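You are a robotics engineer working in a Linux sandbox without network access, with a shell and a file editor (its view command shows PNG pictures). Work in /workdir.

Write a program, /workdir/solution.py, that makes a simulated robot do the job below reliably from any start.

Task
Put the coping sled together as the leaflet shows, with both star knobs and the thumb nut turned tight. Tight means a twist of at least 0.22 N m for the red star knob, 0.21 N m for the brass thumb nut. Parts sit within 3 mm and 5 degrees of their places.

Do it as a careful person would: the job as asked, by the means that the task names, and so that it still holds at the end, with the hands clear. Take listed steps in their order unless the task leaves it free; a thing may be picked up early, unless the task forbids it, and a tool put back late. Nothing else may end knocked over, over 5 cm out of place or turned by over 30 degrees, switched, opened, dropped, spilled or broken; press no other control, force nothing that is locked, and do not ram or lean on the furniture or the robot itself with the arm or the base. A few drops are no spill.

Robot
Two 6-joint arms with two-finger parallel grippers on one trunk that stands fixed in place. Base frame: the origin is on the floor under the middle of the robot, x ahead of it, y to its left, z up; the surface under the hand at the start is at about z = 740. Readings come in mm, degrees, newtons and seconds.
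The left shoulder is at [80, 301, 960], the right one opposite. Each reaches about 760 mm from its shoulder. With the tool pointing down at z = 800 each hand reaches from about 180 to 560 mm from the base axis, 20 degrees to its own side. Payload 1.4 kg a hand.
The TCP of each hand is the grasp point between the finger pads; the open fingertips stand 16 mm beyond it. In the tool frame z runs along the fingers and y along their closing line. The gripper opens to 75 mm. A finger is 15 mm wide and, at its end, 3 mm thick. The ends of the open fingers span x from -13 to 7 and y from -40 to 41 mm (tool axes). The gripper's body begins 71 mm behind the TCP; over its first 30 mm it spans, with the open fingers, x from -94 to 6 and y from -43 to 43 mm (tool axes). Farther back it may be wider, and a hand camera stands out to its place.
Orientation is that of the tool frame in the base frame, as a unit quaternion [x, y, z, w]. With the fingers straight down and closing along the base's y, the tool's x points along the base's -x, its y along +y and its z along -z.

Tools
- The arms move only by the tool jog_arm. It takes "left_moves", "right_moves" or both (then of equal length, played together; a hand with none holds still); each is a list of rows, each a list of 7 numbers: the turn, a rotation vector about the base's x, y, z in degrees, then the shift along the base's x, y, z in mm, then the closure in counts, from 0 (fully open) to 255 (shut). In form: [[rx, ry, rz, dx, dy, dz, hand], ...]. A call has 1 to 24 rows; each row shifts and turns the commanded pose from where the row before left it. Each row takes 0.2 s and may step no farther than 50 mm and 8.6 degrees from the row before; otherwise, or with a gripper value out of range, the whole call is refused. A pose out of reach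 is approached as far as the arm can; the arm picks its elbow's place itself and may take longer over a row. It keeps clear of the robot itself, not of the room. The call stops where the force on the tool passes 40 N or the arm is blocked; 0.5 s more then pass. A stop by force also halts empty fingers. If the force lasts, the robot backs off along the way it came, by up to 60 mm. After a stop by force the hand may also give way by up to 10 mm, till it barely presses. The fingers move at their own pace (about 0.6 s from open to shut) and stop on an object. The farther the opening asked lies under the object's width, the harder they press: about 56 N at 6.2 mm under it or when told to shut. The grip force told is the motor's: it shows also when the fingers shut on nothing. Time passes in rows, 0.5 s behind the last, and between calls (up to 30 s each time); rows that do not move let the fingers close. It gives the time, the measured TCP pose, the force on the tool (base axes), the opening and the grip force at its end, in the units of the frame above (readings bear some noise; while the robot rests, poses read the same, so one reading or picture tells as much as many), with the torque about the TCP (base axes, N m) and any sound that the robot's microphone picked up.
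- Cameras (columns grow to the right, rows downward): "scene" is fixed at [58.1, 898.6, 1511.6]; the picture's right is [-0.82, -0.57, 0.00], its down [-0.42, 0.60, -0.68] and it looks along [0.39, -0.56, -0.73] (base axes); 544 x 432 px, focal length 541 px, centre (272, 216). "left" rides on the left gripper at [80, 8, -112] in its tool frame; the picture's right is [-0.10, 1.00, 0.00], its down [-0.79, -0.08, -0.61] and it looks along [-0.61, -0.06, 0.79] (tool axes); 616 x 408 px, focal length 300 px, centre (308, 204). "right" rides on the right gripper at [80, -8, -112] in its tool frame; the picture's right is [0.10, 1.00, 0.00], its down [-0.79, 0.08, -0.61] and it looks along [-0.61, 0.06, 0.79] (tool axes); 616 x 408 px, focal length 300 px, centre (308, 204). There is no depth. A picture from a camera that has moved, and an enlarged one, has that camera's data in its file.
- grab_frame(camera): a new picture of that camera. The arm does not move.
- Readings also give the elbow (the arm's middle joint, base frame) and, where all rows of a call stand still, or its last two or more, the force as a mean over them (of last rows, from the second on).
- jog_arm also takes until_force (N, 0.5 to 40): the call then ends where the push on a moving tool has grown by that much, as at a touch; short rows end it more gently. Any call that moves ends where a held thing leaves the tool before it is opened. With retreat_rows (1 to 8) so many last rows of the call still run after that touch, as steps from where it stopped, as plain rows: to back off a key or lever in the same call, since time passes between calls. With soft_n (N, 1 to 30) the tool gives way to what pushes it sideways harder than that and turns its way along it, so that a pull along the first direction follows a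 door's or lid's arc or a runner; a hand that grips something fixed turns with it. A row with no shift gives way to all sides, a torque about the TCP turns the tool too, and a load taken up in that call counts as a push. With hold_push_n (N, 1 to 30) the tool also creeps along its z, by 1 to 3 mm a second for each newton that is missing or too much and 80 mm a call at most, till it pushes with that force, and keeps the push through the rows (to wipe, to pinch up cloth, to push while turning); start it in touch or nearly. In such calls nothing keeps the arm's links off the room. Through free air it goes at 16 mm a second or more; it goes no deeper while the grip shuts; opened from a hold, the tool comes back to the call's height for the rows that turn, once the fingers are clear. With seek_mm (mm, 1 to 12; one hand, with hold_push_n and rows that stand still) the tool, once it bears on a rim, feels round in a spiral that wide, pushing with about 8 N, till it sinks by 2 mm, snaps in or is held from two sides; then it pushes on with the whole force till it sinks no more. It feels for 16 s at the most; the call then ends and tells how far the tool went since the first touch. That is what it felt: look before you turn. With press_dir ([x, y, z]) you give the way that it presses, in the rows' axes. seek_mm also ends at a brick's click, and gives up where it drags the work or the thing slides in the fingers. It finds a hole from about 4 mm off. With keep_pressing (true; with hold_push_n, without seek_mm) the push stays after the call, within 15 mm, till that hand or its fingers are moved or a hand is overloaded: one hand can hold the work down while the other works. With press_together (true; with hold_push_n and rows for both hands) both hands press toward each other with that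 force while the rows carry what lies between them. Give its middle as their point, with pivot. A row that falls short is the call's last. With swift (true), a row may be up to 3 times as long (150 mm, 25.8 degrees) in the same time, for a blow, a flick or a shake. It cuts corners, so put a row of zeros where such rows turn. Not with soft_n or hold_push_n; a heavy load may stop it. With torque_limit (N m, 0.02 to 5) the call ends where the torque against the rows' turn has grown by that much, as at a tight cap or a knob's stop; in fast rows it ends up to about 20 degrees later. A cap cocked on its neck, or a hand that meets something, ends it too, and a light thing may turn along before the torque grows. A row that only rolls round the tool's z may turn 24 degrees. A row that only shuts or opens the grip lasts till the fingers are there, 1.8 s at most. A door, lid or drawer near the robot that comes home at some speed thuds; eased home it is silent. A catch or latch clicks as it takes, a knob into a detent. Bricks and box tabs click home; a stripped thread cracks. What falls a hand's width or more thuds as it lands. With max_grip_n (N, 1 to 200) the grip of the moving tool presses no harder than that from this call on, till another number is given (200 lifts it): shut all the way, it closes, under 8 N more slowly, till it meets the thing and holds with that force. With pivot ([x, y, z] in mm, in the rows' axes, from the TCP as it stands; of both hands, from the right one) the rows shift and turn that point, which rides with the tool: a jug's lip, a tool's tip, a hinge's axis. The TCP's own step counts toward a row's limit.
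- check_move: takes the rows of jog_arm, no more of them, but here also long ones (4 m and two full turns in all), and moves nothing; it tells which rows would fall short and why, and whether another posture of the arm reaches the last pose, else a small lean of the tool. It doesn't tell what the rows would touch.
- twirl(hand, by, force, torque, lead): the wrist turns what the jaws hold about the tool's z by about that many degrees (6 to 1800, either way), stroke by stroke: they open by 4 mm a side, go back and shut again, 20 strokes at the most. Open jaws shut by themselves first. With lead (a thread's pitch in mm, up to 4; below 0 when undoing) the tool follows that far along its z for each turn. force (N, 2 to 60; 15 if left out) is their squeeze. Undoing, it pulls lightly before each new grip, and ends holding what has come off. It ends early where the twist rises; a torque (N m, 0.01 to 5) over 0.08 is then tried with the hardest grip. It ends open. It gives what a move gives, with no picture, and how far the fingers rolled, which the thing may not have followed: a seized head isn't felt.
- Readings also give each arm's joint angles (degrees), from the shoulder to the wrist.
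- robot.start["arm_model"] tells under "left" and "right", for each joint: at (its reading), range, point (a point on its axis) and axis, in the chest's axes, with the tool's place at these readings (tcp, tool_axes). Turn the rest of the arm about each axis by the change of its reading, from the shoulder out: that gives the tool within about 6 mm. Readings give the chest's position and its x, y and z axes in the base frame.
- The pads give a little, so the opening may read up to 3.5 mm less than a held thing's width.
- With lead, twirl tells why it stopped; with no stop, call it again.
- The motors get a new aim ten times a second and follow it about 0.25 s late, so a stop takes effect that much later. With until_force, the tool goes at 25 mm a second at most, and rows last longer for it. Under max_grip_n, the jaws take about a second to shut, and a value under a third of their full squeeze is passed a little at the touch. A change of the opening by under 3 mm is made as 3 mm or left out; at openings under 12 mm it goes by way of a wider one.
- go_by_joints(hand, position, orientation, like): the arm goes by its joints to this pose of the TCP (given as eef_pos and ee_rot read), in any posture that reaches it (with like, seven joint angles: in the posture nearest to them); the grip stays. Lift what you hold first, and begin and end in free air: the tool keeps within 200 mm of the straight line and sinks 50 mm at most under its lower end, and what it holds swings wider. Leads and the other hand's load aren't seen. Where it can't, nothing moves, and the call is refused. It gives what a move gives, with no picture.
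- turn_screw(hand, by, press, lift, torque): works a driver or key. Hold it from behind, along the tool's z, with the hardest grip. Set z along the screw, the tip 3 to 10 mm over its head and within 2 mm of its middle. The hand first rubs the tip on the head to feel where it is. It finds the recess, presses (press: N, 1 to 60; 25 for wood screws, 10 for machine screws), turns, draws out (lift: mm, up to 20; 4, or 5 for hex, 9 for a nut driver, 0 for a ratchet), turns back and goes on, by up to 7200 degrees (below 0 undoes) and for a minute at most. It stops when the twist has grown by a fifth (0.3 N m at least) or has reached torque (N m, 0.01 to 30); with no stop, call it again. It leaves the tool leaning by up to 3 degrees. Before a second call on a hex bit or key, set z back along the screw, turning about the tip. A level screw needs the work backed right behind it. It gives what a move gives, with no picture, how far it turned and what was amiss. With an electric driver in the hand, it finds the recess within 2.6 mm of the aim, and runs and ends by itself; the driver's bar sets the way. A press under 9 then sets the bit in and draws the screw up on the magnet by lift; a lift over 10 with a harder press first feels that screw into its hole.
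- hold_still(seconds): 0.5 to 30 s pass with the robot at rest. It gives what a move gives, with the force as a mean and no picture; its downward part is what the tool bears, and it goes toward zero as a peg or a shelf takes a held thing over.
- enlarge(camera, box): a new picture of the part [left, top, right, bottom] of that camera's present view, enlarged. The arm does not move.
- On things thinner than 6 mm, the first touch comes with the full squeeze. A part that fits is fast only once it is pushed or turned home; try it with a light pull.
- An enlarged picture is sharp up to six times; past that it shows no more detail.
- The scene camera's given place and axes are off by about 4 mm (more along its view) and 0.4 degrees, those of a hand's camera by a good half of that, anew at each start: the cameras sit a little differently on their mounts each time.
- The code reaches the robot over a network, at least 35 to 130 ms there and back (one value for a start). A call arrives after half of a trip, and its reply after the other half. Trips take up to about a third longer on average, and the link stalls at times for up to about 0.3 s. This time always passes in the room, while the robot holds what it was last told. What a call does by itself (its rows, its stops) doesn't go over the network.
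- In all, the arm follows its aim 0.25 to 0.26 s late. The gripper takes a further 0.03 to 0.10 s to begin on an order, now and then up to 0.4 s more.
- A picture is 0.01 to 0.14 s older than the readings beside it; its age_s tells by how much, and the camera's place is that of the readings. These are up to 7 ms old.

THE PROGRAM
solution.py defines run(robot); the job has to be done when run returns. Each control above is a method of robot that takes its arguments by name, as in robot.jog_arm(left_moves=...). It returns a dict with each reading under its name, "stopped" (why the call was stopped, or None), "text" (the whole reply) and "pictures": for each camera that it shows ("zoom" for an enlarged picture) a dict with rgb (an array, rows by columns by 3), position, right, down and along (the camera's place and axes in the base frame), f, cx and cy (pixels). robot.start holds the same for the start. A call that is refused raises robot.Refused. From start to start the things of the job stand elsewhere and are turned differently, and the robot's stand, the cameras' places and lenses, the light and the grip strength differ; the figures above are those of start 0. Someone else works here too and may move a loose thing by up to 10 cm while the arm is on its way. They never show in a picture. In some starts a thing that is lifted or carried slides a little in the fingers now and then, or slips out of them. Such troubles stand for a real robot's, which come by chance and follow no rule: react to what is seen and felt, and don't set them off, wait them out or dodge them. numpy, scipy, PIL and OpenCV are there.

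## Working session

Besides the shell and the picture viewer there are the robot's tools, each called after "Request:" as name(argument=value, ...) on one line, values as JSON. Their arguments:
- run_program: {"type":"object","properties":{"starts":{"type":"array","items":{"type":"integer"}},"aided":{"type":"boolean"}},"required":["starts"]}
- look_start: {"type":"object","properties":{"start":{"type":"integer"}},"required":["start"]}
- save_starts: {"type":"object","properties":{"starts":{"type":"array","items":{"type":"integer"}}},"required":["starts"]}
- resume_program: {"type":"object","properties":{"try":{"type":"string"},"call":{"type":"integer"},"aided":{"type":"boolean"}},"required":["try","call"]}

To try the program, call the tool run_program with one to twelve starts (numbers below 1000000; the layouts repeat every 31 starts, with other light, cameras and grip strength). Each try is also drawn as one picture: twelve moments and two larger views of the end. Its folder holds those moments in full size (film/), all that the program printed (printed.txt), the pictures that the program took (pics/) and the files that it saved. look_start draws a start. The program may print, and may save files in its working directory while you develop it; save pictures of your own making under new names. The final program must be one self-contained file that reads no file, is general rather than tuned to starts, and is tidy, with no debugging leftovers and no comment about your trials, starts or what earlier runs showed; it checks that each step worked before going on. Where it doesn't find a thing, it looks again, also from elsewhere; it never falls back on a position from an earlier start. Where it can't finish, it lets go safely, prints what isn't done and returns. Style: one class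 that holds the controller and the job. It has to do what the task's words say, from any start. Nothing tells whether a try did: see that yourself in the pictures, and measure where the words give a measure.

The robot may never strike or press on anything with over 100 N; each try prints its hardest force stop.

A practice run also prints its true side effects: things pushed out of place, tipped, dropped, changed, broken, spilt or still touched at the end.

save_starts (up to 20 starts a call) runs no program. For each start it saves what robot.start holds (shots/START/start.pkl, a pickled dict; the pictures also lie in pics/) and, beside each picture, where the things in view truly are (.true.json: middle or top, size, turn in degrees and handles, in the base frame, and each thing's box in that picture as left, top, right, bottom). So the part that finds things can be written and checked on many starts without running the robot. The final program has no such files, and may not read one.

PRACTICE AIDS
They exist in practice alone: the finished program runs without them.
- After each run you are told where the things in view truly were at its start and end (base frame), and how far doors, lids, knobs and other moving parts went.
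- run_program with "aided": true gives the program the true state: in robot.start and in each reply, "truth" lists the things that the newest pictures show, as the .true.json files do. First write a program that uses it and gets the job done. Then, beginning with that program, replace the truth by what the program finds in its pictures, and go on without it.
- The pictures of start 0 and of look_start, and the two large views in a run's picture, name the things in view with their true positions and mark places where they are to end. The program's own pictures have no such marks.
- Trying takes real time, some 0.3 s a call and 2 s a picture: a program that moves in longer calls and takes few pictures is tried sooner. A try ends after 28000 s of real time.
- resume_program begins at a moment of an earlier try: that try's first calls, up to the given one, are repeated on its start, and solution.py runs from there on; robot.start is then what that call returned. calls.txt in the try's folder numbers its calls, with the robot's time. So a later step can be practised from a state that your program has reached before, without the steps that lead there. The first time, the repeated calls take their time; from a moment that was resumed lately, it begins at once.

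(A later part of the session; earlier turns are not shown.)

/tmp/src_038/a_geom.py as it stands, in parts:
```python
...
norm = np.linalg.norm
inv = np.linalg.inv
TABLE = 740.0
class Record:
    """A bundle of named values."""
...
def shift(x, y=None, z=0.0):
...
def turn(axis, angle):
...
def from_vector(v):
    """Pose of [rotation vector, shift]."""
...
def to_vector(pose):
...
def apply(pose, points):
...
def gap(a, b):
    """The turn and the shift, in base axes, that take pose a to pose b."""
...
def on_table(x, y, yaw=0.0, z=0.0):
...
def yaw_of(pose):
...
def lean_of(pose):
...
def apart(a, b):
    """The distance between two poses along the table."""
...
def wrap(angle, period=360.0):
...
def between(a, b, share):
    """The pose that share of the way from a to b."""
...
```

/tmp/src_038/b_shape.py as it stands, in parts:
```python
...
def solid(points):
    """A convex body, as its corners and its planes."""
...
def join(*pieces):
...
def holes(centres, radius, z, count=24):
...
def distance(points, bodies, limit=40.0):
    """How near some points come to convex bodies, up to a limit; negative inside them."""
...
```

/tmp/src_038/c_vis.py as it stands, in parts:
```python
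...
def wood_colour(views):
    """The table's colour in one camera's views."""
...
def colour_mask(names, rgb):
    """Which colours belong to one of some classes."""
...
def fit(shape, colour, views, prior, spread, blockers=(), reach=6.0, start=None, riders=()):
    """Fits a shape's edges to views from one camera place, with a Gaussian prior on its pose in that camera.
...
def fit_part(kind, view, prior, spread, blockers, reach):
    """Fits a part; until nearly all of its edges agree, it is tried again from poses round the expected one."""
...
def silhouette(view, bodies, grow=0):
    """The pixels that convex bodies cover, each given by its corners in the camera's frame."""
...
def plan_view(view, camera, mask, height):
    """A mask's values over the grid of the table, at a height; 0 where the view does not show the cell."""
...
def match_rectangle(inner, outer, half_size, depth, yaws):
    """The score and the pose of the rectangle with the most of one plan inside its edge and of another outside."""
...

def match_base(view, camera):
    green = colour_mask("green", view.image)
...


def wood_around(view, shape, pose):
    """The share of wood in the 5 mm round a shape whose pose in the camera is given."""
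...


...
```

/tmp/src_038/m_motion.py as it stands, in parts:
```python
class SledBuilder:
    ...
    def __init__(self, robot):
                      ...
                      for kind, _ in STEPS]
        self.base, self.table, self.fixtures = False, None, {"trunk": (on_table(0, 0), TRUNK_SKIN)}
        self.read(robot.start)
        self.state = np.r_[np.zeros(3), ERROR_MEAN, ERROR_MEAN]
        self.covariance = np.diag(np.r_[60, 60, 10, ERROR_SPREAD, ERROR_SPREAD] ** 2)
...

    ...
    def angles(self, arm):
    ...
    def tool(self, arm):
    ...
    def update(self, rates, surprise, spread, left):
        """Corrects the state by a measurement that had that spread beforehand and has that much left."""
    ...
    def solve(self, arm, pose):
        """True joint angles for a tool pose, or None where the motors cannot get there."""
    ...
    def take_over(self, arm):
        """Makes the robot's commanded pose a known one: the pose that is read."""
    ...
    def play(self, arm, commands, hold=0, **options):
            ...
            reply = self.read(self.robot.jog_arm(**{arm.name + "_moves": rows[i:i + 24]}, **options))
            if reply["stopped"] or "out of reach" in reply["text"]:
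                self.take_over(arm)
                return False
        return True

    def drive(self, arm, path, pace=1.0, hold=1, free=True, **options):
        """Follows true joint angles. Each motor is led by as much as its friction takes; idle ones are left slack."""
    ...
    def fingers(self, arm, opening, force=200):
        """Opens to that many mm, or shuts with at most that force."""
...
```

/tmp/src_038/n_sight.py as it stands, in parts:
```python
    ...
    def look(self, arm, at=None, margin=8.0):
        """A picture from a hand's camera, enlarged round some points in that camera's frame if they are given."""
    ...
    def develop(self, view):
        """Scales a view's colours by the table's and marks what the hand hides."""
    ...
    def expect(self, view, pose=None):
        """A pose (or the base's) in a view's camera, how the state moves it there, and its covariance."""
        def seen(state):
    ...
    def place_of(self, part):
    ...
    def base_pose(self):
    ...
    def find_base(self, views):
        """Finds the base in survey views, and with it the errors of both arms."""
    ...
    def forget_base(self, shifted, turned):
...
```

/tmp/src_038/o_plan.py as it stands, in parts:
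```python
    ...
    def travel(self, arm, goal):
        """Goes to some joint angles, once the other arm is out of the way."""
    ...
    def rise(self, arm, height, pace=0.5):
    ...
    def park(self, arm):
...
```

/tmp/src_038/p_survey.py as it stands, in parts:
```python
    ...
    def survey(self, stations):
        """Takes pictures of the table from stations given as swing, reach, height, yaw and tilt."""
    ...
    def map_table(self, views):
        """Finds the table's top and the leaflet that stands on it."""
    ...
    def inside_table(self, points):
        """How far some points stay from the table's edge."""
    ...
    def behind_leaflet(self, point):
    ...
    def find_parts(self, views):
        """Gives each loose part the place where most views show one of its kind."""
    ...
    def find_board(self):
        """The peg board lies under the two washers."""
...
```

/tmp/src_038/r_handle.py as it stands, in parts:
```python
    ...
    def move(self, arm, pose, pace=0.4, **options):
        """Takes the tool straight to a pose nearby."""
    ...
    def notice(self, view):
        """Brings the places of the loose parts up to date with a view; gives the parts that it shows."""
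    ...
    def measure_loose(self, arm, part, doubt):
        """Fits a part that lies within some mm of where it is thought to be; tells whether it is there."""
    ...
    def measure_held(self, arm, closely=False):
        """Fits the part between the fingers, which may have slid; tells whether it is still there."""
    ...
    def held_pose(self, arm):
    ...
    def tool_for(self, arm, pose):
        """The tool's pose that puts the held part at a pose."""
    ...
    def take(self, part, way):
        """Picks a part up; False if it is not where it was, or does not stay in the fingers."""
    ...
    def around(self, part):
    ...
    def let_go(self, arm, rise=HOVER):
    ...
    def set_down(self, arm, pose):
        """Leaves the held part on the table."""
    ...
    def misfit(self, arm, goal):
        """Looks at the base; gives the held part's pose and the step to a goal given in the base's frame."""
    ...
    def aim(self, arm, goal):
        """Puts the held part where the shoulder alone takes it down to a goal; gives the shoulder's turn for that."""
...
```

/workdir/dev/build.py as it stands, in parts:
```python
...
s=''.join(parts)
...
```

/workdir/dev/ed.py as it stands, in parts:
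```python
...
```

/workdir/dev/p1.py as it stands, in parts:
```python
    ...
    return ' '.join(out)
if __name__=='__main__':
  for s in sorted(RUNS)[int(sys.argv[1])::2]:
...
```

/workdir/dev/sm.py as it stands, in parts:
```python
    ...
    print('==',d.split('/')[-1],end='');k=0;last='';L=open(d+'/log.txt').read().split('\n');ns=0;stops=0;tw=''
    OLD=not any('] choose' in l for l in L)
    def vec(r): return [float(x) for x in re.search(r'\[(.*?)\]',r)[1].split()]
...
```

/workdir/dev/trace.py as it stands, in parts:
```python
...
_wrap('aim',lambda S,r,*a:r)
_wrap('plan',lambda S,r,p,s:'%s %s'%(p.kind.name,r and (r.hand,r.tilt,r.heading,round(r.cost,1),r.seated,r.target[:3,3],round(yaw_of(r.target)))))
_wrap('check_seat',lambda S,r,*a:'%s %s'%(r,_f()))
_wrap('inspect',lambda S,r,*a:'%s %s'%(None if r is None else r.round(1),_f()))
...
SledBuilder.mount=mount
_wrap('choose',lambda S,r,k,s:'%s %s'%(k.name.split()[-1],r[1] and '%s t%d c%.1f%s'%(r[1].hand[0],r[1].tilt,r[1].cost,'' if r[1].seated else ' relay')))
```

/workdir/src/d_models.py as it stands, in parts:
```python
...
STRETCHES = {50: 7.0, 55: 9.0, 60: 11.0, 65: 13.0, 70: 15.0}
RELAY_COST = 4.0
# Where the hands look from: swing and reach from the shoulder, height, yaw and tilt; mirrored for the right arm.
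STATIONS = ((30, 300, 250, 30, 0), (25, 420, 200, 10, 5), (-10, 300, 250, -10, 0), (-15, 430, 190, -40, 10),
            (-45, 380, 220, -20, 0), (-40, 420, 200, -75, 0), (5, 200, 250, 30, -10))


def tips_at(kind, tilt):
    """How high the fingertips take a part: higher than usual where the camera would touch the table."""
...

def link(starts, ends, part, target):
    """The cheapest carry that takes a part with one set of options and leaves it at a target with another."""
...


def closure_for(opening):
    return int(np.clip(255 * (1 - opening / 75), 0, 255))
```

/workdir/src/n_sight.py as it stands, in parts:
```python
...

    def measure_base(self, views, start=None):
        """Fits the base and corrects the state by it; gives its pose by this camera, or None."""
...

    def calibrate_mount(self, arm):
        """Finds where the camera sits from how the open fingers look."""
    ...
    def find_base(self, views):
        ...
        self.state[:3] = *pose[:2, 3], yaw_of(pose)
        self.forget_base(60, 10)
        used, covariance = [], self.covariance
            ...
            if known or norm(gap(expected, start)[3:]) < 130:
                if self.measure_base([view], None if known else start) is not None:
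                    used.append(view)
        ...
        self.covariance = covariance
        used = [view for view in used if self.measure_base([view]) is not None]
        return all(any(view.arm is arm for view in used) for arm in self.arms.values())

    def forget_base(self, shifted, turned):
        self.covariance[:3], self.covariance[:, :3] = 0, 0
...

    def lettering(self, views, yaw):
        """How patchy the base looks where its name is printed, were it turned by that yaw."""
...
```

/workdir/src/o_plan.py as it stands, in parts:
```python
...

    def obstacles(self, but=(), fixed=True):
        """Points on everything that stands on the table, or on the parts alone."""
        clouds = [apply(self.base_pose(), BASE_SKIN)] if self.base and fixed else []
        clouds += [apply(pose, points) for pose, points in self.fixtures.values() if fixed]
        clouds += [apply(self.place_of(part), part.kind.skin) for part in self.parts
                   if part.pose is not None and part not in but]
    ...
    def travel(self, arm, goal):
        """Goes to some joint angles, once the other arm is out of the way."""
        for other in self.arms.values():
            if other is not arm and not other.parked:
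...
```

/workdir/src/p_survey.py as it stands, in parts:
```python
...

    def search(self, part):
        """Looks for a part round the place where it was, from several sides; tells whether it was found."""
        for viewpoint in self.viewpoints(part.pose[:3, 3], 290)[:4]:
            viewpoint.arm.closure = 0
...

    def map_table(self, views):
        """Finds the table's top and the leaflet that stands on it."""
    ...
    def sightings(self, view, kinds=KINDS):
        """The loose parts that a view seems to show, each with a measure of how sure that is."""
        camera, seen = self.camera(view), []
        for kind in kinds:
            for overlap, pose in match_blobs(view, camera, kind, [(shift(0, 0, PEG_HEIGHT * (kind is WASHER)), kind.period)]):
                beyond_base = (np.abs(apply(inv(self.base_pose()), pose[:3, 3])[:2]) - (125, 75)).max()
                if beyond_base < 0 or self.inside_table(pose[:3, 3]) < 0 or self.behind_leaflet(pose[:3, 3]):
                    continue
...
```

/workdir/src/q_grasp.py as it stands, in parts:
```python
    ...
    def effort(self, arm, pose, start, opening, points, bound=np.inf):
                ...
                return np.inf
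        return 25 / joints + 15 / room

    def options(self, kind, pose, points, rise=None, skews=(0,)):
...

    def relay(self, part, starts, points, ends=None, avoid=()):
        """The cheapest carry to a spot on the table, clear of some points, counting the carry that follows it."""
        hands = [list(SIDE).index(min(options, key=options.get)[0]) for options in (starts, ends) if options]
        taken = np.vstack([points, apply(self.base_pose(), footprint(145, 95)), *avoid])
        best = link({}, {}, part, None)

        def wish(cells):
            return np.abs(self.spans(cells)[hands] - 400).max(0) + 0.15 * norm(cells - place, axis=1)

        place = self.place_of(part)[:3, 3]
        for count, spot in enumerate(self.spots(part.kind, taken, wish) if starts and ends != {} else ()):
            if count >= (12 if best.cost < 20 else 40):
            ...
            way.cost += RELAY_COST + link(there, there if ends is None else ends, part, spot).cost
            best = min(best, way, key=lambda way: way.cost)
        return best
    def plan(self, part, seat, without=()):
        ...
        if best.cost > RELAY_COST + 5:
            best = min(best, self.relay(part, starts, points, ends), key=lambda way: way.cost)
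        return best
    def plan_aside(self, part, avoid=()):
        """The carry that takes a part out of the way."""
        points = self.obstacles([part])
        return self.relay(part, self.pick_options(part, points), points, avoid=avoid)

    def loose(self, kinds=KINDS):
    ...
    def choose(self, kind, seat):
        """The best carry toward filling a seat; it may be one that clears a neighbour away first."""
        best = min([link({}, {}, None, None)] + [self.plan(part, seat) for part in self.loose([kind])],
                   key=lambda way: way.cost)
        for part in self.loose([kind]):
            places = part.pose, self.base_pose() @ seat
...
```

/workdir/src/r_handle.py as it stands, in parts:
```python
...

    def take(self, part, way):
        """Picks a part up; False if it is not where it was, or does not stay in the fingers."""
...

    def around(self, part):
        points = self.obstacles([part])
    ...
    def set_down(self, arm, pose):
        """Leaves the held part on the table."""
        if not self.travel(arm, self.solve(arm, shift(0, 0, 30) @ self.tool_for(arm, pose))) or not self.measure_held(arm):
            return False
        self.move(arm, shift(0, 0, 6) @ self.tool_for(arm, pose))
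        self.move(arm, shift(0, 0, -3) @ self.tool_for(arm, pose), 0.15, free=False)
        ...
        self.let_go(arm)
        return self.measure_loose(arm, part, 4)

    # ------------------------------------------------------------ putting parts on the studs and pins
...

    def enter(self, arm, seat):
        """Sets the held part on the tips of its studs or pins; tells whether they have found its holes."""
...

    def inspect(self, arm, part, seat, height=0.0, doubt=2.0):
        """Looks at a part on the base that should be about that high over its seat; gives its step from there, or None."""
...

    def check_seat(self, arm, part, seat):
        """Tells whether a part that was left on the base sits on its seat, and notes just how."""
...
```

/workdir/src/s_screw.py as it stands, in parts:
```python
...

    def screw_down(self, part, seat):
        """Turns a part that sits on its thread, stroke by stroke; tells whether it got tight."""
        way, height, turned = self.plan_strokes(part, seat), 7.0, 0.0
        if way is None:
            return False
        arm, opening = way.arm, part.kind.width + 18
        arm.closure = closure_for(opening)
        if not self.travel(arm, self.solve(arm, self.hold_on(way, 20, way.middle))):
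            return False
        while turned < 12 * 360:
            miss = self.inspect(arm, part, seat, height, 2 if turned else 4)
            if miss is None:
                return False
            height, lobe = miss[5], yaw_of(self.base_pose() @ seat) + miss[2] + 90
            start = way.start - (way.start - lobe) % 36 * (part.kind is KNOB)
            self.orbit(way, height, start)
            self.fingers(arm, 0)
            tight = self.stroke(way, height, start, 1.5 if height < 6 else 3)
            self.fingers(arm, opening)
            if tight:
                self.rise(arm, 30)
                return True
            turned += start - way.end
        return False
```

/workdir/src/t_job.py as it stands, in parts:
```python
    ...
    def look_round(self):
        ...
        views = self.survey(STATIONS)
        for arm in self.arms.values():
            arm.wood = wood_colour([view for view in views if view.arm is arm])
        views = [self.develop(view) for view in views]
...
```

```bash
cd /workdir; cat > /tmp/e.py <<'E'
from ed import *
# motion
sub('src/m_motion.py','''        self.base, self.table, self.fixtures = False, None, {"trunk": (on_table(0, 0), TRUNK_SKIN)}
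''','''        self.base, self.table, self.fixtures = False, None, {"trunk": (on_table(0, 0), TRUNK_SKIN)}
        self.failed = []
''')
sub('src/m_motion.py','''            if reply["stopped"] or "out of reach" in reply["text"]:
                self.take_over(arm)
                return False
''','''            dropped = arm.held and arm.width < arm.held.kind.width / 2
            if dropped or reply["stopped"] or "out of reach" in reply["text"]:
                self.take_over(arm)
                if dropped:
                    raise InterruptedError(f"the {arm.held.kind.name} has slipped out")
                return False
''')
# sight
cut('src/n_sight.py','    def measure_base','    def calibrate_mount','''    def fit_base(self, views, start=None):
        """Fits the base and corrects the state by it; gives its pose by this camera, or None."""
        expected, rates, spread = self.expect(views[0])
        reach = 12.0 if start is not None else np.clip(3 * np.sqrt(np.trace(spread[3:, 3:])), 4, 15)
        mounted = [part for part in self.parts if part.mounted]
        found = fit(BASE, "green shade", views, expected, spread, self.blockers(views[0], mounted), reach, start, mounted)
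        if found.share < 0.6 or found.count < 25:
            return None
        self.update(rates, to_vector(inv(expected) @ found.pose), spread, found.spread)
        return self.camera(views[0]) @ found.pose

    def measure_base(self, views, anywhere=False):
        """Fits the base where it was, else a little way off, else wherever the first view shows it."""
        found, covariance = self.fit_base(views), self.covariance.copy()
        if found is None:
            self.doubt_base(12, 6)
            found = self.fit_base(views)
        if found is None and anywhere:
            camera = self.camera(views[0])
            start = match_base(views[0], camera, "wood")[1]
            self.doubt_base(80, 30)
            found = self.fit_base(views, inv(camera) @ start @ turn("z", 180 * (abs(wrap(yaw_of(start) - self.state[2])) > 90)))
        if found is None:
            self.covariance = covariance
        return found

''')
sub('src/n_sight.py','self.forget_base(60, 10)','self.doubt_base(60, 10)')
sub('src/n_sight.py','if self.measure_base([view], None if known else start) is not None','if self.fit_base([view], None if known else start) is not None')
sub('src/n_sight.py','if self.measure_base([view]) is not None]','if self.fit_base([view]) is not None]')
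cut('src/n_sight.py','    def forget_base','    def lettering','''    def doubt_base(self, shifted, turned):
        """Allows for the base having moved by about so much."""
        self.covariance[:3, :3] += np.diag([shifted, shifted, turned]) ** 2

''')
cut('src/c_vis.py','def match_base','def wood_around','''def match_base(view, camera, against=None):
    """Matches a green rectangle on wood; all else counts against its inside, or only one colour if that is named."""
    green, wood = (1.0 * colour_mask(name, view.image) for name in ("green", "wood"))
    inner = green - (1 - green if against is None else colour_mask(against, view.image))
    return match_rectangle(plan_view(view, camera, inner, 10), plan_view(view, camera, wood - green, 10),
                           (125, 75), 75, range(0, 180, 5))


''')
# plan
sub('src/o_plan.py','''        """Goes to some joint angles, once the other arm is out of the way."""
''','''        """Goes to some joint angles, if there are any, once the other arm is out of the way."""
        if goal is None:
            return False
''')
sub('src/o_plan.py','''    def obstacles(self, but=(), fixed=True):
        """Points on everything that stands on the table, or on the parts alone."""
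        clouds = [apply(self.base_pose(), BASE_SKIN)] if self.base and fixed else []
        clouds += [apply(pose, points) for pose, points in self.fixtures.values() if fixed]
''','''    def furniture(self):
        return np.vstack([apply(pose, points) for pose, points in self.fixtures.values()])

    def obstacles(self, but=(), fixed=True):
        """Points on everything that stands on the table, or on the parts alone."""
        clouds = [apply(self.base_pose(), BASE_SKIN)] * (self.base and fixed) + [self.furniture()] * fixed
''')
# survey
sub('src/p_survey.py','''    def search(self, part):''','''    def views_of(self, point, away):
        """Pictures of a point from one side after another, by the hand that holds something if there is one."""
        viewpoints = self.viewpoints(point, away)[:4]
        for viewpoint in viewpoints:
            if not viewpoint.arm.held:
                viewpoint.arm.closure = 0
            if self.travel(viewpoint.arm, viewpoint.angles):
                yield self.look(viewpoint.arm)

    def search_base(self):
        """Looks for the base round the place where it was; tells whether it was found."""
        return any(self.measure_base([view], anywhere=True) is not None
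                   for view in self.views_of(self.base_pose()[:3, 3], 340))

    def search(self, part):''')
sub('src/p_survey.py','''        viewpoints = self.viewpoints(point, away)[:4]
        for viewpoint in viewpoints:
''','''        for viewpoint in self.viewpoints(point, away)[:4]:
''')
cut('src/p_survey.py','''        for viewpoint in self.viewpoints(part.pose[:3, 3], 290)''','''    def map_table''','''        if not any(part in self.notice(view) for view in self.views_of(part.pose[:3, 3], 290)):
            part.pose = None
        return part.pose is not None

''')
sub('src/p_survey.py','''        for arm in self.arms.values():
            for yaw, tilt in product(range(0, 360, 20), (5, 20, 35)):''','''        for arm in [arm for arm in self.arms.values() if arm.held] or self.arms.values():
            for yaw, tilt in product(range(0, 360, 20), (5, 20, 35)):''')
sub('src/p_survey.py','''        camera, seen = self.camera(view), []
''','''        camera, seen = self.camera(view), []
        built = [apply(inv(camera) @ self.place_of(part), body.points)
                 for part in self.parts if part.mounted for body in part.kind.shape.solids]
        view.hand = view.hand | silhouette(view, built, 5)
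''')
# grasp
sub('src/q_grasp.py','''        return 25 / joints + 15 / room
''','''        return 25 / joints + 15 / room + sum(5 for failed in self.failed if norm(gap(failed, pose) / FAILED_NEAR) < 1)
''')
sub('src/d_models.py','''RELAY_COST = 4.0
''','''RELAY_COST = 4.0
FAILED_NEAR = np.array([15, 15, 15, 25, 25, 25])  # tool poses this near to one that has failed cost more
''')
sub('src/q_grasp.py','''        place = self.place_of(part)[:3, 3]
''','')
sub('src/q_grasp.py','''    def relay(self, part, starts, points, ends=None, avoid=()):
        """The cheapest carry to a spot on the table, clear of some points, counting the carry that follows it."""
''','''    def relay(self, part, place, starts, ends=None, avoid=(), without=()):
        """The cheapest carry from a place to a spot on the table, clear of some points, counting the next carry too."""
        points = self.obstacles([part, *without])
''')
sub('src/q_grasp.py','norm(cells - place, axis=1)','norm(cells - place[:3, 3], axis=1)')
sub('src/q_grasp.py','self.relay(part, starts, points, ends)','self.relay(part, part.pose, starts, ends, without=without)')
sub('src/q_grasp.py','''        points = self.obstacles([part])
        return self.relay(part, self.pick_options(part, points), points, avoid=avoid)
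''','''        return self.relay(part, part.pose, self.pick_options(part, self.obstacles([part])), avoid=avoid)
''')
sub('src/q_grasp.py','best = link({}, {}, part, None)','best = NO_WAY')
sub('src/q_grasp.py','''        best = min([link({}, {}, None, None)] + [self.plan(part, seat) for part in self.loose([kind])],
                   key=lambda way: way.cost)
''','''        best = cheapest(self.plan(part, seat) for part in self.loose([kind]))
''')
sub('src/q_grasp.py','best = min(best, way, key=lambda way: way.cost)','best = cheapest([best, way])',0)
sub('src/q_grasp.py','''            best = min(best, self.relay(part, part.pose, starts, ends, without=without), key=lambda way: way.cost)''','''            best = cheapest([best, self.relay(part, part.pose, starts, ends, without=without)])''')
sub('src/q_grasp.py','best = NO_WAY','best = cheapest([])')
cut('src/d_models.py','def link','def closure_for','''def cheapest(ways):
    return min(ways, key=lambda way: way.cost, default=Record(cost=np.inf))


def least(options):
    return min((cost for cost, _, _ in options.values()), default=40)


def link(starts, ends, part, target):
    """The cheapest carry that takes a part with one set of options and leaves it at a target with another."""
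    return cheapest(Record(part=part, cost=cost + ends[key][0], hand=key[0], tilt=key[1], heading=heading, skew=skew,
                           seated=False, target=target @ turn("z", ends[key][1] - heading))
                    for key, (cost, heading, skew) in starts.items() if key in ends)


''')
# handling
cut('src/r_handle.py','    def take(','    def around','''    def take(self, way):
        """Picks a part up; False if it is not where it was, or does not come between the fingers."""
        arm, part, kind, planned = self.arms[way.hand], way.part, way.part.kind, way.part.pose
        swing, opening = swung(kind, way.heading, way.skew), opening_for(kind, way.skew)
        grasp = swing @ shift(0, 0, max(0.7 - tips_at(kind, way.tilt) - part.level, 0)) @ grasp_on(kind, way.heading, way.tilt)
        arm.closure, way.tool = closure_for(opening + 4), planned @ grasp
        if not self.travel(arm, self.solve(arm, hover_over(kind, way.tool))):
            return False
        shown = self.notice(self.look(arm))
        if part in shown and apart(part.pose, planned) > 20:
            return False
        if not self.measure_loose(arm, part, 3 if part in shown else 8):
            self.search(part)
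            return False
        part.pose = nearest_twin(kind, part.pose, planned)
        if self.effort(arm, part.pose @ grasp, self.tool(arm), opening, self.around(part)) == np.inf:
            return False
        self.move(arm, shift(0, 0, 10) @ part.pose @ grasp, hold=2)
        self.measure_loose(arm, part, 2)
        part.pose = nearest_twin(kind, part.pose, planned)
        self.move(arm, part.pose @ grasp, hold=2)
        self.fingers(arm, 0)
        arm.held, part.in_camera = part, inv(self.tool(arm) @ arm.mount) @ part.pose @ swing
        part.spread = part.spread + np.diag([1, 0.3, 2, 1, 1.5, 0.5]) ** 2 * (9 if way.skew else 1)
        if not self.measure_held(arm):
            self.let_go(arm)
            return False
        part.pose = None
        self.rise(arm, HOVER)
        return self.measure_held(arm, closely=True)

''')
sub('src/r_handle.py','''        if not self.travel(arm, self.solve(arm, shift(0, 0, 30) @ self.tool_for(arm, pose))) or not self.measure_held(arm):
            return False
''','''        if not self.travel(arm, self.solve(arm, shift(0, 0, 30) @ self.tool_for(arm, pose))):
            return False
        self.measure_held(arm)
''')
sub('src/r_handle.py','''        return self.measure_loose(arm, part, 4)
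''','''        return self.measure_loose(arm, part, 4) or self.search(part)

    def put_by(self, arm, way):
        """Leaves the held part at any free spot, or else where it is."""
        key = way.hand, way.tilt, way.heading * (way.part.kind.period == 360)
        for _ in range(3):
            spot = self.relay(way.part, self.held_pose(arm), {key: (0, way.heading, 0)})
            if spot.cost < np.inf and (self.set_down(arm, spot.target) or not arm.held):
                return
            self.failed += [self.tool_for(arm, spot.target)] if spot.cost < np.inf else []
        self.move(arm, shift(0, 0, TABLE - self.held_pose(arm)[2, 3]) @ self.tool(arm), 0.15, free=False, until_force=12)
        self.let_go(arm)
''')
cut('src/r_handle.py','    def enter(','    def inspect','''    def enter(self, arm, seat, tries):
        """Sets the held part on the tips of its studs or pins; tells whether they have found its holes."""
        part, entry = arm.held, shift(0, 0, entries(seat)[0]) @ seat
        angle = self.aim(arm, shift(0, 0, -0.7) @ entry)
        if angle is None:
            return False
        self.drive(arm, [self.angles(arm) + (0, angle + 0.3, 0, 0, 0, 0)], 0.15, hold=0, free=False)
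        self.move(arm, shift(0, 0, -7 - self.height_over(arm, entry)) @ self.tool(arm), 0.15, free=False)
        depths = []
        for size in (0.7, 1.2, None):
            here, step = self.misfit(arm, entry)
            if here is None or norm(step[3:5]) > (5 if step[5] > 2.5 else 3.5):
                break
            if step[5] > 2.5:
                return True
            depths.append(step[5])
            if size:
                self.wiggle(arm, size)
        # A part that rests on a flat tip is at the tip's height, which tells how far from the camera it is.
        if depths and (depths[0] < -0.5 or tries >= 2):
            ray = self.held_pose(arm)[:3, 3] - (self.tool(arm) @ arm.mount)[:3, 3]
            part.in_camera[:3, 3] *= 1 + np.clip(0.6 * depths[0] / ray[2], -0.02, 0.02)
        return False

    def thread_on(self, arm, seat):
        """Puts the held part over its studs and pins and takes it down to its seat, or to the start of its thread."""
        entry = shift(0, 0, entries(seat)[0]) @ seat
        for _ in range(2):
            start = self.tool_for(arm, self.base_pose() @ shift(0, 0, 22) @ entry)
            if not self.travel(arm, self.solve(arm, start)) or not self.measure_held(arm):
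                return False
            here, step = self.misfit(arm, entry)
            if here is not None and norm(step[3:5]) < 20 or here is None and not self.search_base():
                break
        if here is None:
            return False
        self.move(arm, self.tool_for(arm, self.base_pose() @ shift(0, 0, 7) @ entry), hold=2)
        for tries in range(5):
            if self.enter(arm, seat, tries):
                if self.sink(arm, seat, 4) < 12 if arm.held.kind in THREADED else self.lower(arm, seat):
                    return True
            for _ in range(8):
                if self.height_over(arm, entry) < 3:
                    self.sink(arm, seat, min(self.height_over(arm, seat) + 20, entries(seat)[0] + 8))
            if not self.measure_held(arm):
                break
        return False

''')
cut('src/r_handle.py','    def check_seat',None,'''    def review(self, part, seat):
        """Looks at a part's stud from other sides; gives the part's step from its seat, or None if it is not there."""
        part.pose = None
        for view in self.views_of(apply(self.base_pose() @ seat, (0, 0, 0)), 230):
            if self.measure_base([view], anywhere=True) is not None or self.search_base():
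                arm = next(arm for arm in self.arms.values() if not arm.parked)
                miss = self.inspect(arm, part, seat, np.arange(0, entries(seat)[0], 6), 3)
                if miss is not None:
                    return miss
        return None

    def check_seat(self, part, seat):
        """Tells whether a part that was left on the base sits on its seat, and notes just how."""
        miss = self.inspect(next(arm for arm in self.arms.values() if not arm.parked), part, seat)
        if miss is None or abs(miss[5]) >= 3:
            miss = self.review(part, seat)
        part.mounted = miss is not None and abs(miss[5]) < 3
        if part.mounted:
            part.seat = seat @ shift(*miss[3:5].clip(-0.7, 0.7)) @ turn("z", miss[2])
        elif miss is not None:
            part.pose = self.base_pose() @ seat @ from_vector(miss)
            part.level = part.pose[2, 3] - TABLE
        else:
            self.search(part)
        return part.mounted
''')
cut('src/r_handle.py','    def inspect','    def review','''    def inspect(self, arm, part, seat, heights=(0.0,), doubt=2.0):
        """Looks for a part on its stud at about one of some heights over its seat; gives its step from the seat, or None."""
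        kind, part.pose = part.kind, self.base_pose() @ seat @ shift(0, 0, heights[0])
        points = np.vstack([kind.skin + (0, 0, height) for height in heights])
        views = [self.look(arm), self.look(arm, apply(inv(self.tool(arm) @ arm.mount) @ self.base_pose() @ seat, points), 12)]
        base = self.measure_base(views)
        seated = inv(self.camera(views[1])) @ (self.base_pose() if base is None else base) @ seat
        spread = np.diag([0.7, 0.7, 0.7 if kind.span else 30, 0.7, 0.7, doubt]) ** 2
        blockers = self.blockers(views[1], [part])
        fits = [fit_part(kind, views[1], seated @ shift(0, 0, height) @ turn("z", yaw), spread, blockers, 2 + doubt)
                for height in heights for yaw in ((0, 24, -24) if kind is KNOB else (0,))]
        found = max(fits, key=lambda found: found.share)
        miss = to_vector(inv(seated) @ found.pose)
        return miss if found.share > 0.5 and norm(miss[3:5]) < 2.5 and lean_of(inv(seated) @ found.pose) < 4 else None

''')
cut('src/s_screw.py','    def screw_down',None,'''    def screw_down(self, part, seat):
        """Turns a part that sits on its thread, stroke by stroke; tells whether it got tight."""
        way, height, turned, opening, yaw = None, 7.0, 0.0, part.kind.width + 18, self.state[2]
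        while turned < 14 * 360:
            if way is None:
                way = self.plan_strokes(part, seat)
                if way is None:
                    return False
                way.arm.closure = closure_for(opening)
                if not self.travel(way.arm, self.solve(way.arm, self.hold_on(way, height + 13, way.middle))):
                    return False
            miss = self.inspect(way.arm, part, seat, [height], 2 if turned else 4)
            if miss is None:
                self.rise(way.arm, 30)
                way, miss, turned = None, self.review(part, seat), turned + 360
                if miss is None:
                    return False
                height = miss[5]
                continue
            height, lobe = miss[5], yaw_of(self.base_pose() @ seat) + miss[2] + 90
            # The base turns along only under much more than the twist that is asked.
            tight, yaw = height < 2.5 and wrap(yaw - self.state[2]) > 4, self.state[2]
            if not tight:
                start = way.start - (way.start - lobe) % 36 * (part.kind is KNOB)
                self.orbit(way, height, start)
                self.fingers(way.arm, 0)
                tight = self.stroke(way, height, start, 1.5 if height < 6 else 3)
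                self.fingers(way.arm, opening)
                self.doubt_base(1.5, 2)
                turned += start - way.end
            if tight:
                self.rise(way.arm, 30)
                return True
        return False
''')
E
dev/py /tmp/e.py
cat > src/t_arrange.py <<'E'

    # ------------------------------------------------------------ bringing the base within reach

    def base_cost(self, base):
        """How awkward the seats of the long parts are with the base at a pose."""
        points, cost = np.vstack([self.furniture(), apply(base, BASE_SKIN)]), 0.0
        for kind, seat in STEPS:
            cost += least(self.seat_options(kind, seat, points, base)) if kind.span else 0
            points = np.vstack([points, apply(base @ seat, kind.skin)])
        return cost

    def plan_slide(self):
        """The best place for the base, the lane that leads there and the parts that lie in that lane."""
        here, furniture, slides = self.base_pose(), self.furniture(), []
        prices = {part: 5 + least(self.pick_options(part, self.obstacles([part]))) for part in self.loose()}
        corners = footprint(125, 75)[[0, 14, -15, -1]]
        for dx, dy, yaw in product(range(-180, 41, 20), range(-140, 141, 20), (0, 12, -12, 24, -24)):
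            goal, length = shift(dx, dy) @ here @ turn("z", yaw), np.hypot(dx, dy)
            if length and (abs(yaw) > length / 3 or self.inside_table(apply(goal, corners)) < 15):
                continue
            lane = solid([apply(pose, corner) + (0, 0, z) for pose in (here, goal) for corner in corners for z in (-30, 60)])
            if not length and yaw or length and distance(furniture, [lane]) < 18:
                continue
            parts = [part for part in prices if length and distance(apply(part.pose, part.kind.skin), [lane]) < 14]
            cost = (4 * (length > 0) + length / 50 + abs(yaw) / 8 + sum(prices[part] for part in parts)
                    + 3 * strain(self.spans(apply(goal, list(STUDS.values()))).min(0)).sum())
            slides.append(Record(cost=cost, goal=goal, length=length, parts=parts))
        best = cheapest([])
        for slide in sorted(slides, key=lambda slide: slide.cost):
            if slide.cost + 5 < best.cost:
                slide.cost += self.base_cost(slide.goal)
                best = cheapest([best, slide])
        return best

    def slide_base(self, goal):
        """Draws the bare base to a pose by its middle stud."""
        stud, poses, ways = shift(*STUDS["B"][:2]), (self.base_pose(), goal), []
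        others = np.vstack([self.furniture(), self.obstacles(fixed=False)])
        skin = BASE_SKIN[(BASE_SKIN[:, 2] > 13) & (norm(BASE_SKIN[:, :2] - stud[:2, 3], axis=1) > 6)]
        for arm, tilt, heading in product(self.arms.values(), TILTS, range(0, 360, 15)):
            grasp = stud @ grasp_on(STUD, heading, tilt)
            ways.append(Record(arm=arm, grasp=grasp, cost=TILTS[tilt] + sum(
                self.effort(arm, pose @ grasp, shift(0, 0, HOVER) @ pose @ grasp, 30, np.vstack([others, apply(pose, skin)]), 12)
                for pose in poses)))
        way = cheapest(ways)
        if way.cost == np.inf:
            return False
        arm = way.arm
        arm.closure = closure_for(34)
        if not self.travel(arm, self.solve(arm, shift(0, 0, HOVER) @ poses[0] @ way.grasp)):
            return False
        for height in (15, 0):
            if self.measure_base([self.look(arm)]) is None or apart(self.base_pose(), poses[0]) > 25:
                self.rise(arm, HOVER)
                return self.search_base()
            self.move(arm, shift(0, 0, height) @ self.base_pose() @ way.grasp, hold=2)
        self.fingers(arm, 0)
        if abs(arm.width + 1.5 - STUD.width) < 4:
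            hold, lead = inv(self.base_pose()) @ self.tool(arm), np.zeros(3)
            for _ in range(4):
                self.move(arm, shift(lead) @ goal @ hold, 0.3, free=False)
                lag = gap(self.tool(arm), goal @ hold)[3:] * (1, 1, 0)
                lead = (lead + lag).clip(-35, 35)
                if norm(lag) < 8:
                    break
            self.take_over(arm)
            pose = self.tool(arm) @ inv(hold)
            self.state[:3] = *pose[:2, 3], yaw_of(pose)
        self.fingers(arm, 40)
        self.rise(arm, HOVER + 10)
        self.doubt_base(10, 8)
        return self.search_base()

    def arrange(self):
        """Brings the base within easy reach, and parts out from where the sled would hem them in."""
        for _ in range(10):
            slide = self.plan_slide()
            if not slide.length:
                break
            lane = [apply(between(self.base_pose(), slide.goal, share), footprint(145, 95)) for share in (0.5, 1)]
            way = cheapest(self.plan_aside(part, lane) for part in slide.parts)
            if way.cost < np.inf:
                self.carry(way)
            elif slide.parts or not self.slide_base(slide.goal):
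                break
        for part in self.loose(KINDS[1:]):
            later, now = (least(self.pick_options(part, np.vstack([self.furniture(), apply(self.base_pose(), skin)])))
                          for skin in (SLED_SKIN, BASE_SKIN))
            if later > now + 6 and (way := self.plan_aside(part)).cost < np.inf:
                self.carry(way)
E
mv src/t_job.py src/u_job.py; cat > src/u_job.py <<'E'

    # ------------------------------------------------------------ the job

    def look_round(self, stations):
        """Finds the base, the table and the parts; tells whether the base and every part were seen."""
        views = self.survey(stations)
        if self.base:
            for view in views:
                self.fit_base([view])
        else:
            for arm in self.arms.values():
                arm.wood = wood_colour([arm.lens] + [view for view in views if view.arm is arm])
            views = [self.develop(view) for view in views]
            self.base = self.find_base(views)
            if not self.base:
                return False
            self.map_table(views)
        self.find_parts(views)
        self.find_board()
        return all(part.pose is not None for part in self.parts)

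    def carry(self, way, seat=None):
        """Takes a part to a spot on the table or onto its seat; the hand is empty afterwards, however it went."""
        arm, part, done = self.arms[way.hand], way.part, False
        try:
            if self.take(way):
                way.tool = way.target @ grasp_on(part.kind, way.heading, way.tilt)
                done = self.thread_on(arm, seat) if way.seated else self.set_down(arm, way.target)
            if not done:
                self.failed.append(way.tool)
            if done and way.seated:
                self.let_go(arm, 30 if part.kind in THREADED else entries(seat)[0] + 20)
            elif arm.held:
                self.put_by(arm, way)
        except InterruptedError:
            self.let_go(arm)
            done = way.seated and apart(part.pose, self.base_pose() @ seat) < 10
            if not done:
                part.pose[2, 3] = TABLE
                self.search(part)
        return done

    def mount(self, kind, seat):
        """One step of the leaflet; tells whether it is done."""
        surveys = 0
        for _ in range(16):
            way = self.choose(kind, seat)
            if way is None:
                if surveys == 2:
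                    break
                self.look_round(STATIONS + MORE_STATIONS)
                surveys += 1
                continue
            part, place = way.part, nearest_twin(kind, seat, inv(self.base_pose()) @ way.target, seated=True)
            if self.carry(way, place) and way.seated:
                tight = kind not in THREADED or self.screw_down(part, place)
                if self.check_seat(part, place):
                    return tight or self.screw_down(part, place)
                if kind in THREADED and part.level:
                    return self.screw_down(part, place) and self.check_seat(part, place)
        return False

    def build(self):
        for arm in self.arms.values():
            self.take_over(arm)
        if not self.look_round(STATIONS):
            self.look_round(STATIONS + MORE_STATIONS)
        if not self.base:
            return
        self.arrange()
        for kind, seat in STEPS:
            if not self.mount(kind, seat):
                print("Not done:", kind.name)
                return
        for arm in self.arms.values():
            self.park(arm)
E
cat > /tmp/e.py <<'E'
from ed import *
sub('src/d_models.py','''(5, 200, 250, 30, -10))
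''','''(5, 200, 250, 30, -10))
MORE_STATIONS = ((50, 380, 220, 50, 5), (5, 500, 190, 5, 20), (-30, 500, 190, -30, 20), (10, 330, 170, 70, 0),
                 (-25, 280, 200, -90, -10))
''')
E
dev/py /tmp/e.py
cat > dev/p2.py <<'E'
"""virtual executor: plans only. usage: p2.py half [seed]"""
from lays import *
import sys
def virtual(S):
    out=[]
    def carry(way,seat=None):
        out.append('%s:%s%d%s%s:%.0f'%(way.part.kind.name.split()[-1][:2],way.hand[0],way.tilt,'k%d'%way.skew if way.skew else '','' if way.seated else '*',way.cost))
        way.part.pose=way.target;way.part.level=0;return True
    def slide(goal):
        d=gap(S.base_pose(),goal);out.append('SLIDE(%.0f,%.0f,%.0f)'%(d[3],d[4],d[2]));S.state[:3]=*goal[:2,3],yaw_of(goal);return True
    def check(part,seat): part.mounted=True;part.seat=seat;return True
    def screw(part,seat):
        k=S.plan_strokes(part,seat);out[-1]+='(%s)'%(k and '%s%d/%d'%(k.arm.name[0],k.tilt,k.start-k.end));return k is not None
    S.carry,S.slide_base,S.check_seat,S.screw_down,S.look_round=carry,slide,check,screw,lambda *a:0
    S.failed=[];S.arrange();out.append('|')
    for kind,seat in STEPS:
        if not S.mount(kind,seat):
            p=next(p for p in S.parts if p.kind is kind and not p.mounted)
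            out.append('FAIL-%s@%s'%(kind.name.split()[-1],p.pose is not None and (p.pose[:2,3].round(),S.spans(p.pose[:3,3]).min().round())));check(p,seat);p.pose=np.eye(4)
    return ' '.join(out)
def shake(S,seed):
    R=np.random.default_rng(seed)
    for p in S.parts:
        if p.kind is WASHER: continue
        for _ in range(30):
            q=shift(*R.uniform(-80,80,2))@p.pose@turn('z',R.uniform(0,360));o=apply(q,p.kind.skin)
            if S.inside_table(o)>10 and S.spans(q[:3,3]).min()<690 and not S.behind_leaflet(q[:3,3]) and cKDTree(S.obstacles([p])[:,:2]).query(o[:,:2])[0].min()>18: p.pose=q;break
if __name__=='__main__':
  for s in sorted(RUNS)[int(sys.argv[1])::2]:
    S=get(s)
    if len(sys.argv)>2: shake(S,int(sys.argv[2])+s)
    t=time.time();b=S.state[:3].round();r=virtual(S);print(s,b,'%.0fs'%(time.time()-t),r,flush=True)
E
export OMP_NUM_THREADS=1 OPENBLAS_NUM_THREADS=1; (dev/py dev/p2.py 0 > /tmp/o0 2>&1 & dev/py dev/p2.py 1 > /tmp/o1 2>&1; wait); cat /tmp/o0 /tmp/o1
```

```text
0 [437. 269. 268.] 24s | gu:l35:11 bl:l15:3 bl:l15:3 sp:l15:3 sp:l35:8 ba:l15:2 wa:l15:3 wa:l15:3 kn:l15:3(l15/210) kn:l15:3(l15/210) gr:l15:3 nu:r50*:26 nu:l15:2(l15/210)
2 [586.  45. 281.] 46s gu:l15*:9 SLIDE(-80,140,-0) | gu:l15:5 bl:l15:3 bl:l35k-15:12 sp:l15:3 sp:r15*:9 sp:l15:3 ba:l15:2 wa:l35:8 wa:r15*:8 wa:l15:2 kn:l25:4(l15/210) kn:r35*:15 kn:l15:2(l15/210) gr:r15*:9 gr:l15:3 nu:r35*:13 nu:l15:2(l15/216)
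5 [385. 149. 189.] 26s | FAIL-guard@False bl:l15:3 bl:l5:7 sp:l15:3 sp:r15*:8 sp:l15:3 ba:l15:3 wa:l15:2 wa:l15:2 kn:l15:2(l15/210) kn:r15*:8 kn:l15:2(l15/210) gr:r25:8 nu:r25:6(l15/216)
8 [491.  20. 263.] 34s SLIDE(-80,20,-0) | gu:l15k42:12 bl:l15:3 bl:l15:5 sp:l15:3 sp:r15:3 ba:l15:2 wa:r25:10 wa:r15:2 kn:r25:9(l15/216) kn:r35:8(l15/216) gr:r15:2 nu:r15:3(l15/210)
10 [489. -39. 264.] 46s | bl:l15*:28 gu:l15*:21 gu:r35:13 bl:l15:3 bl:r15:4 sp:l15:4 sp:r15:3 ba:l15:6 wa:r15*:9 wa:l15:3 wa:r15:3 kn:l15:3(l15/198) kn:r15:3(r15/192) gr:r15:3 nu:r15:3(r15/216)
13 [511.  44. 272.] 36s gu:l15*:8 SLIDE(-40,20,0) | gu:l15:6 bl:l15:3 bl:l45k-30:20 sp:l35:9 sp:r25:8 ba:l15:2 wa:r15*:12 wa:l25:4 wa:r25:8 kn:r25*:12 kn:l25:4(l15/210) kn:r35:11(l15/216) gr:r15:3 nu:r25:4(r15/204)
1 [432. 159. 327.] 29s | gu:l15:3 bl:l15:3 bl:l15:4 sp:l25:5 sp:r15*:8 sp:l15:3 ba:l15:2 wa:l15:3 wa:l15:3 kn:l15:4(l15/210) kn:r25*:10 kn:l15:2(l15/216) gr:l25:4 nu:l35:8(l15/210)
3 [454.  29.  83.] 28s | gu:l15*:10 gu:l15:3 bl:l25:9 bl:l15:6 sp:r15:3 sp:l25:4 ba:l15:5 wa:r15:3 wa:r15:6 kn:r15:3(r15/216) kn:r25:6(l15/210) gr:r15*:9 gr:l15:3 nu:l35:8(l15/216)
6 [564. 115. 274.] 35s SLIDE(-80,40,0) | gu:l25*:24 gu:l15k30:11 bl:l15:3 bl:l15:4 sp:l15:3 sp:l35:8 ba:l15:2 wa:l25:4 wa:l35:7 kn:r15*:8 kn:l15:2(l15/216) kn:r15*:9 kn:l15:2(l15/216) gr:r15*:9 gr:l15:3 nu:r35:13(l15/210)
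9 [558. 105. 276.] 62s bl:r15*:8 gu:l15*:9 SLIDE(-80,60,-0) | gu:l15:4 bl:l15:5 bl:r15*:12 bl:l25:5 sp:l25:4 sp:r15*:9 sp:l15:3 ba:l15:3 wa:l35:8 wa:r15*:9 wa:l15:3 kn:l15:2(l15/216) kn:r45*:20 kn:l15:2(l15/216) gr:r70*:44 gr:l15:3 nu:r15*:9 nu:l15:3(l15/210)
11 [499. 159. 272.] 53s SLIDE(-40,0,12) | ba:l15*:27 gu:l15*:19 gu:l15k-15:9 bl:l15:3 bl:l15:3 sp:r15*:9 sp:l15:3 sp:r45*:20 sp:l15:3 ba:l15:2 wa:l35:8 wa:l35:8 kn:l15:3(l15/210) kn:l25:4(l15/210) gr:r15*:9 gr:l15:3 nu:r35:13(l15/216)
15 [456. 263. 279.] 33s | gu:l15:2 bl:l15:3 bl:l15:4 sp:l15:3 sp:l15:3 ba:l15:2 wa:l15:3 wa:l25:4 kn:l15:2(l15/210) kn:r45*:20 kn:l15:2(l15/210) gr:l15:3 nu:l15:4(l15/210)
```

```bash
cd /workdir; cat > /tmp/e.py <<'E'
from ed import *
cut('dev/trace.py',"_wrap('plan',","_wrap('check_seat'",'')
cut('dev/trace.py',"_wrap('choose'",None,'''def _w(w): return '%s %s t%d%s c%.1f%s'%(w.part.kind.name.split()[-1],w.hand[0],w.tilt,'k%d'%w.skew if w.skew else '',w.cost,'' if w.seated else ' relay')
_carry=SledBuilder.carry
def carry(S,way,*a):
    print('[%d %.0fs] choose %s'%(S.robot.n,S.robot.clock,_w(way)))
    print('True [',way.part.pose[:3,3].round(),round(yaw_of(way.part.pose)),'h',way.heading,'to',way.target[:3,3].round(),round(yaw_of(way.target)))
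    return _carry(S,way,*a)
SledBuilder.carry=carry
_wrap('choose',lambda S,r,k,s:None if r else 'NONE '+k.name)
_wrap('search',lambda S,r,p:'%s %s'%(p.kind.name,r and p.pose[:3,3].round()))
_wrap('search_base',lambda S,r:'%s %s'%(r,S.state[:3].round(1)))
_wrap('review',lambda S,r,*a:str(r))
_wrap('put_by',lambda S,r,*a:'')
_wrap('set_down',lambda S,r,*a:None if r else 'False')
_wrap('slide_base',lambda S,r,g:'%s %s wanted %s %.0f'%(r,S.state[:3].round(1),g[:2,3].round(),yaw_of(g)))
def _ps(S,r):
    save_ck(S,'slide');return '%s %d parts'%(gap(S.base_pose(),r.goal)[2:5].round(),len(r.parts))
_wrap('plan_slide',_ps)
_wrap('look_round',lambda S,r,*a:'%s %s %s'%(r,S.state[:3].round(),' '.join(p.kind.name for p in S.parts if p.pose is None)))
_wrap('route',lambda S,r,*a:None if r else 'None')
''')
sub('dev/sm.py',"OLD=not any('] choose' in l for l in L)","OLD=0")
E
dev/py /tmp/e.py; cat > dev/t23.py <<'E'
def run(robot):
    S=SledBuilder(Spy(robot))
    for arm in S.arms.values(): S.take_over(arm)
    if not S.look_round(STATIONS): S.look_round(STATIONS+MORE_STATIONS)
    S.arrange();save_ck(S,'arranged')
    for p in S.loose():
        if S.spans(p.pose[:3,3]).min()>635:
            for _ in range(3):
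                if p.pose is None: break
                w=S.plan_aside(p)
                if w.cost==np.inf: say('no way',p.kind.name);break
                if S.carry(w): break
    say({k:round(_time.time()-v if k=='t0' else v) for k,v in TIMES.items()},'cpu',round(_time.process_time()))
E
python3 dev/build.py dev/spy.py dev/ck.py dev/trace.py dev/t23.py && python3 -c "exec(open('solution.py').read())" && python3 -m pyflakes solution.py 2>/dev/null | head; echo built
```

```text
built
```

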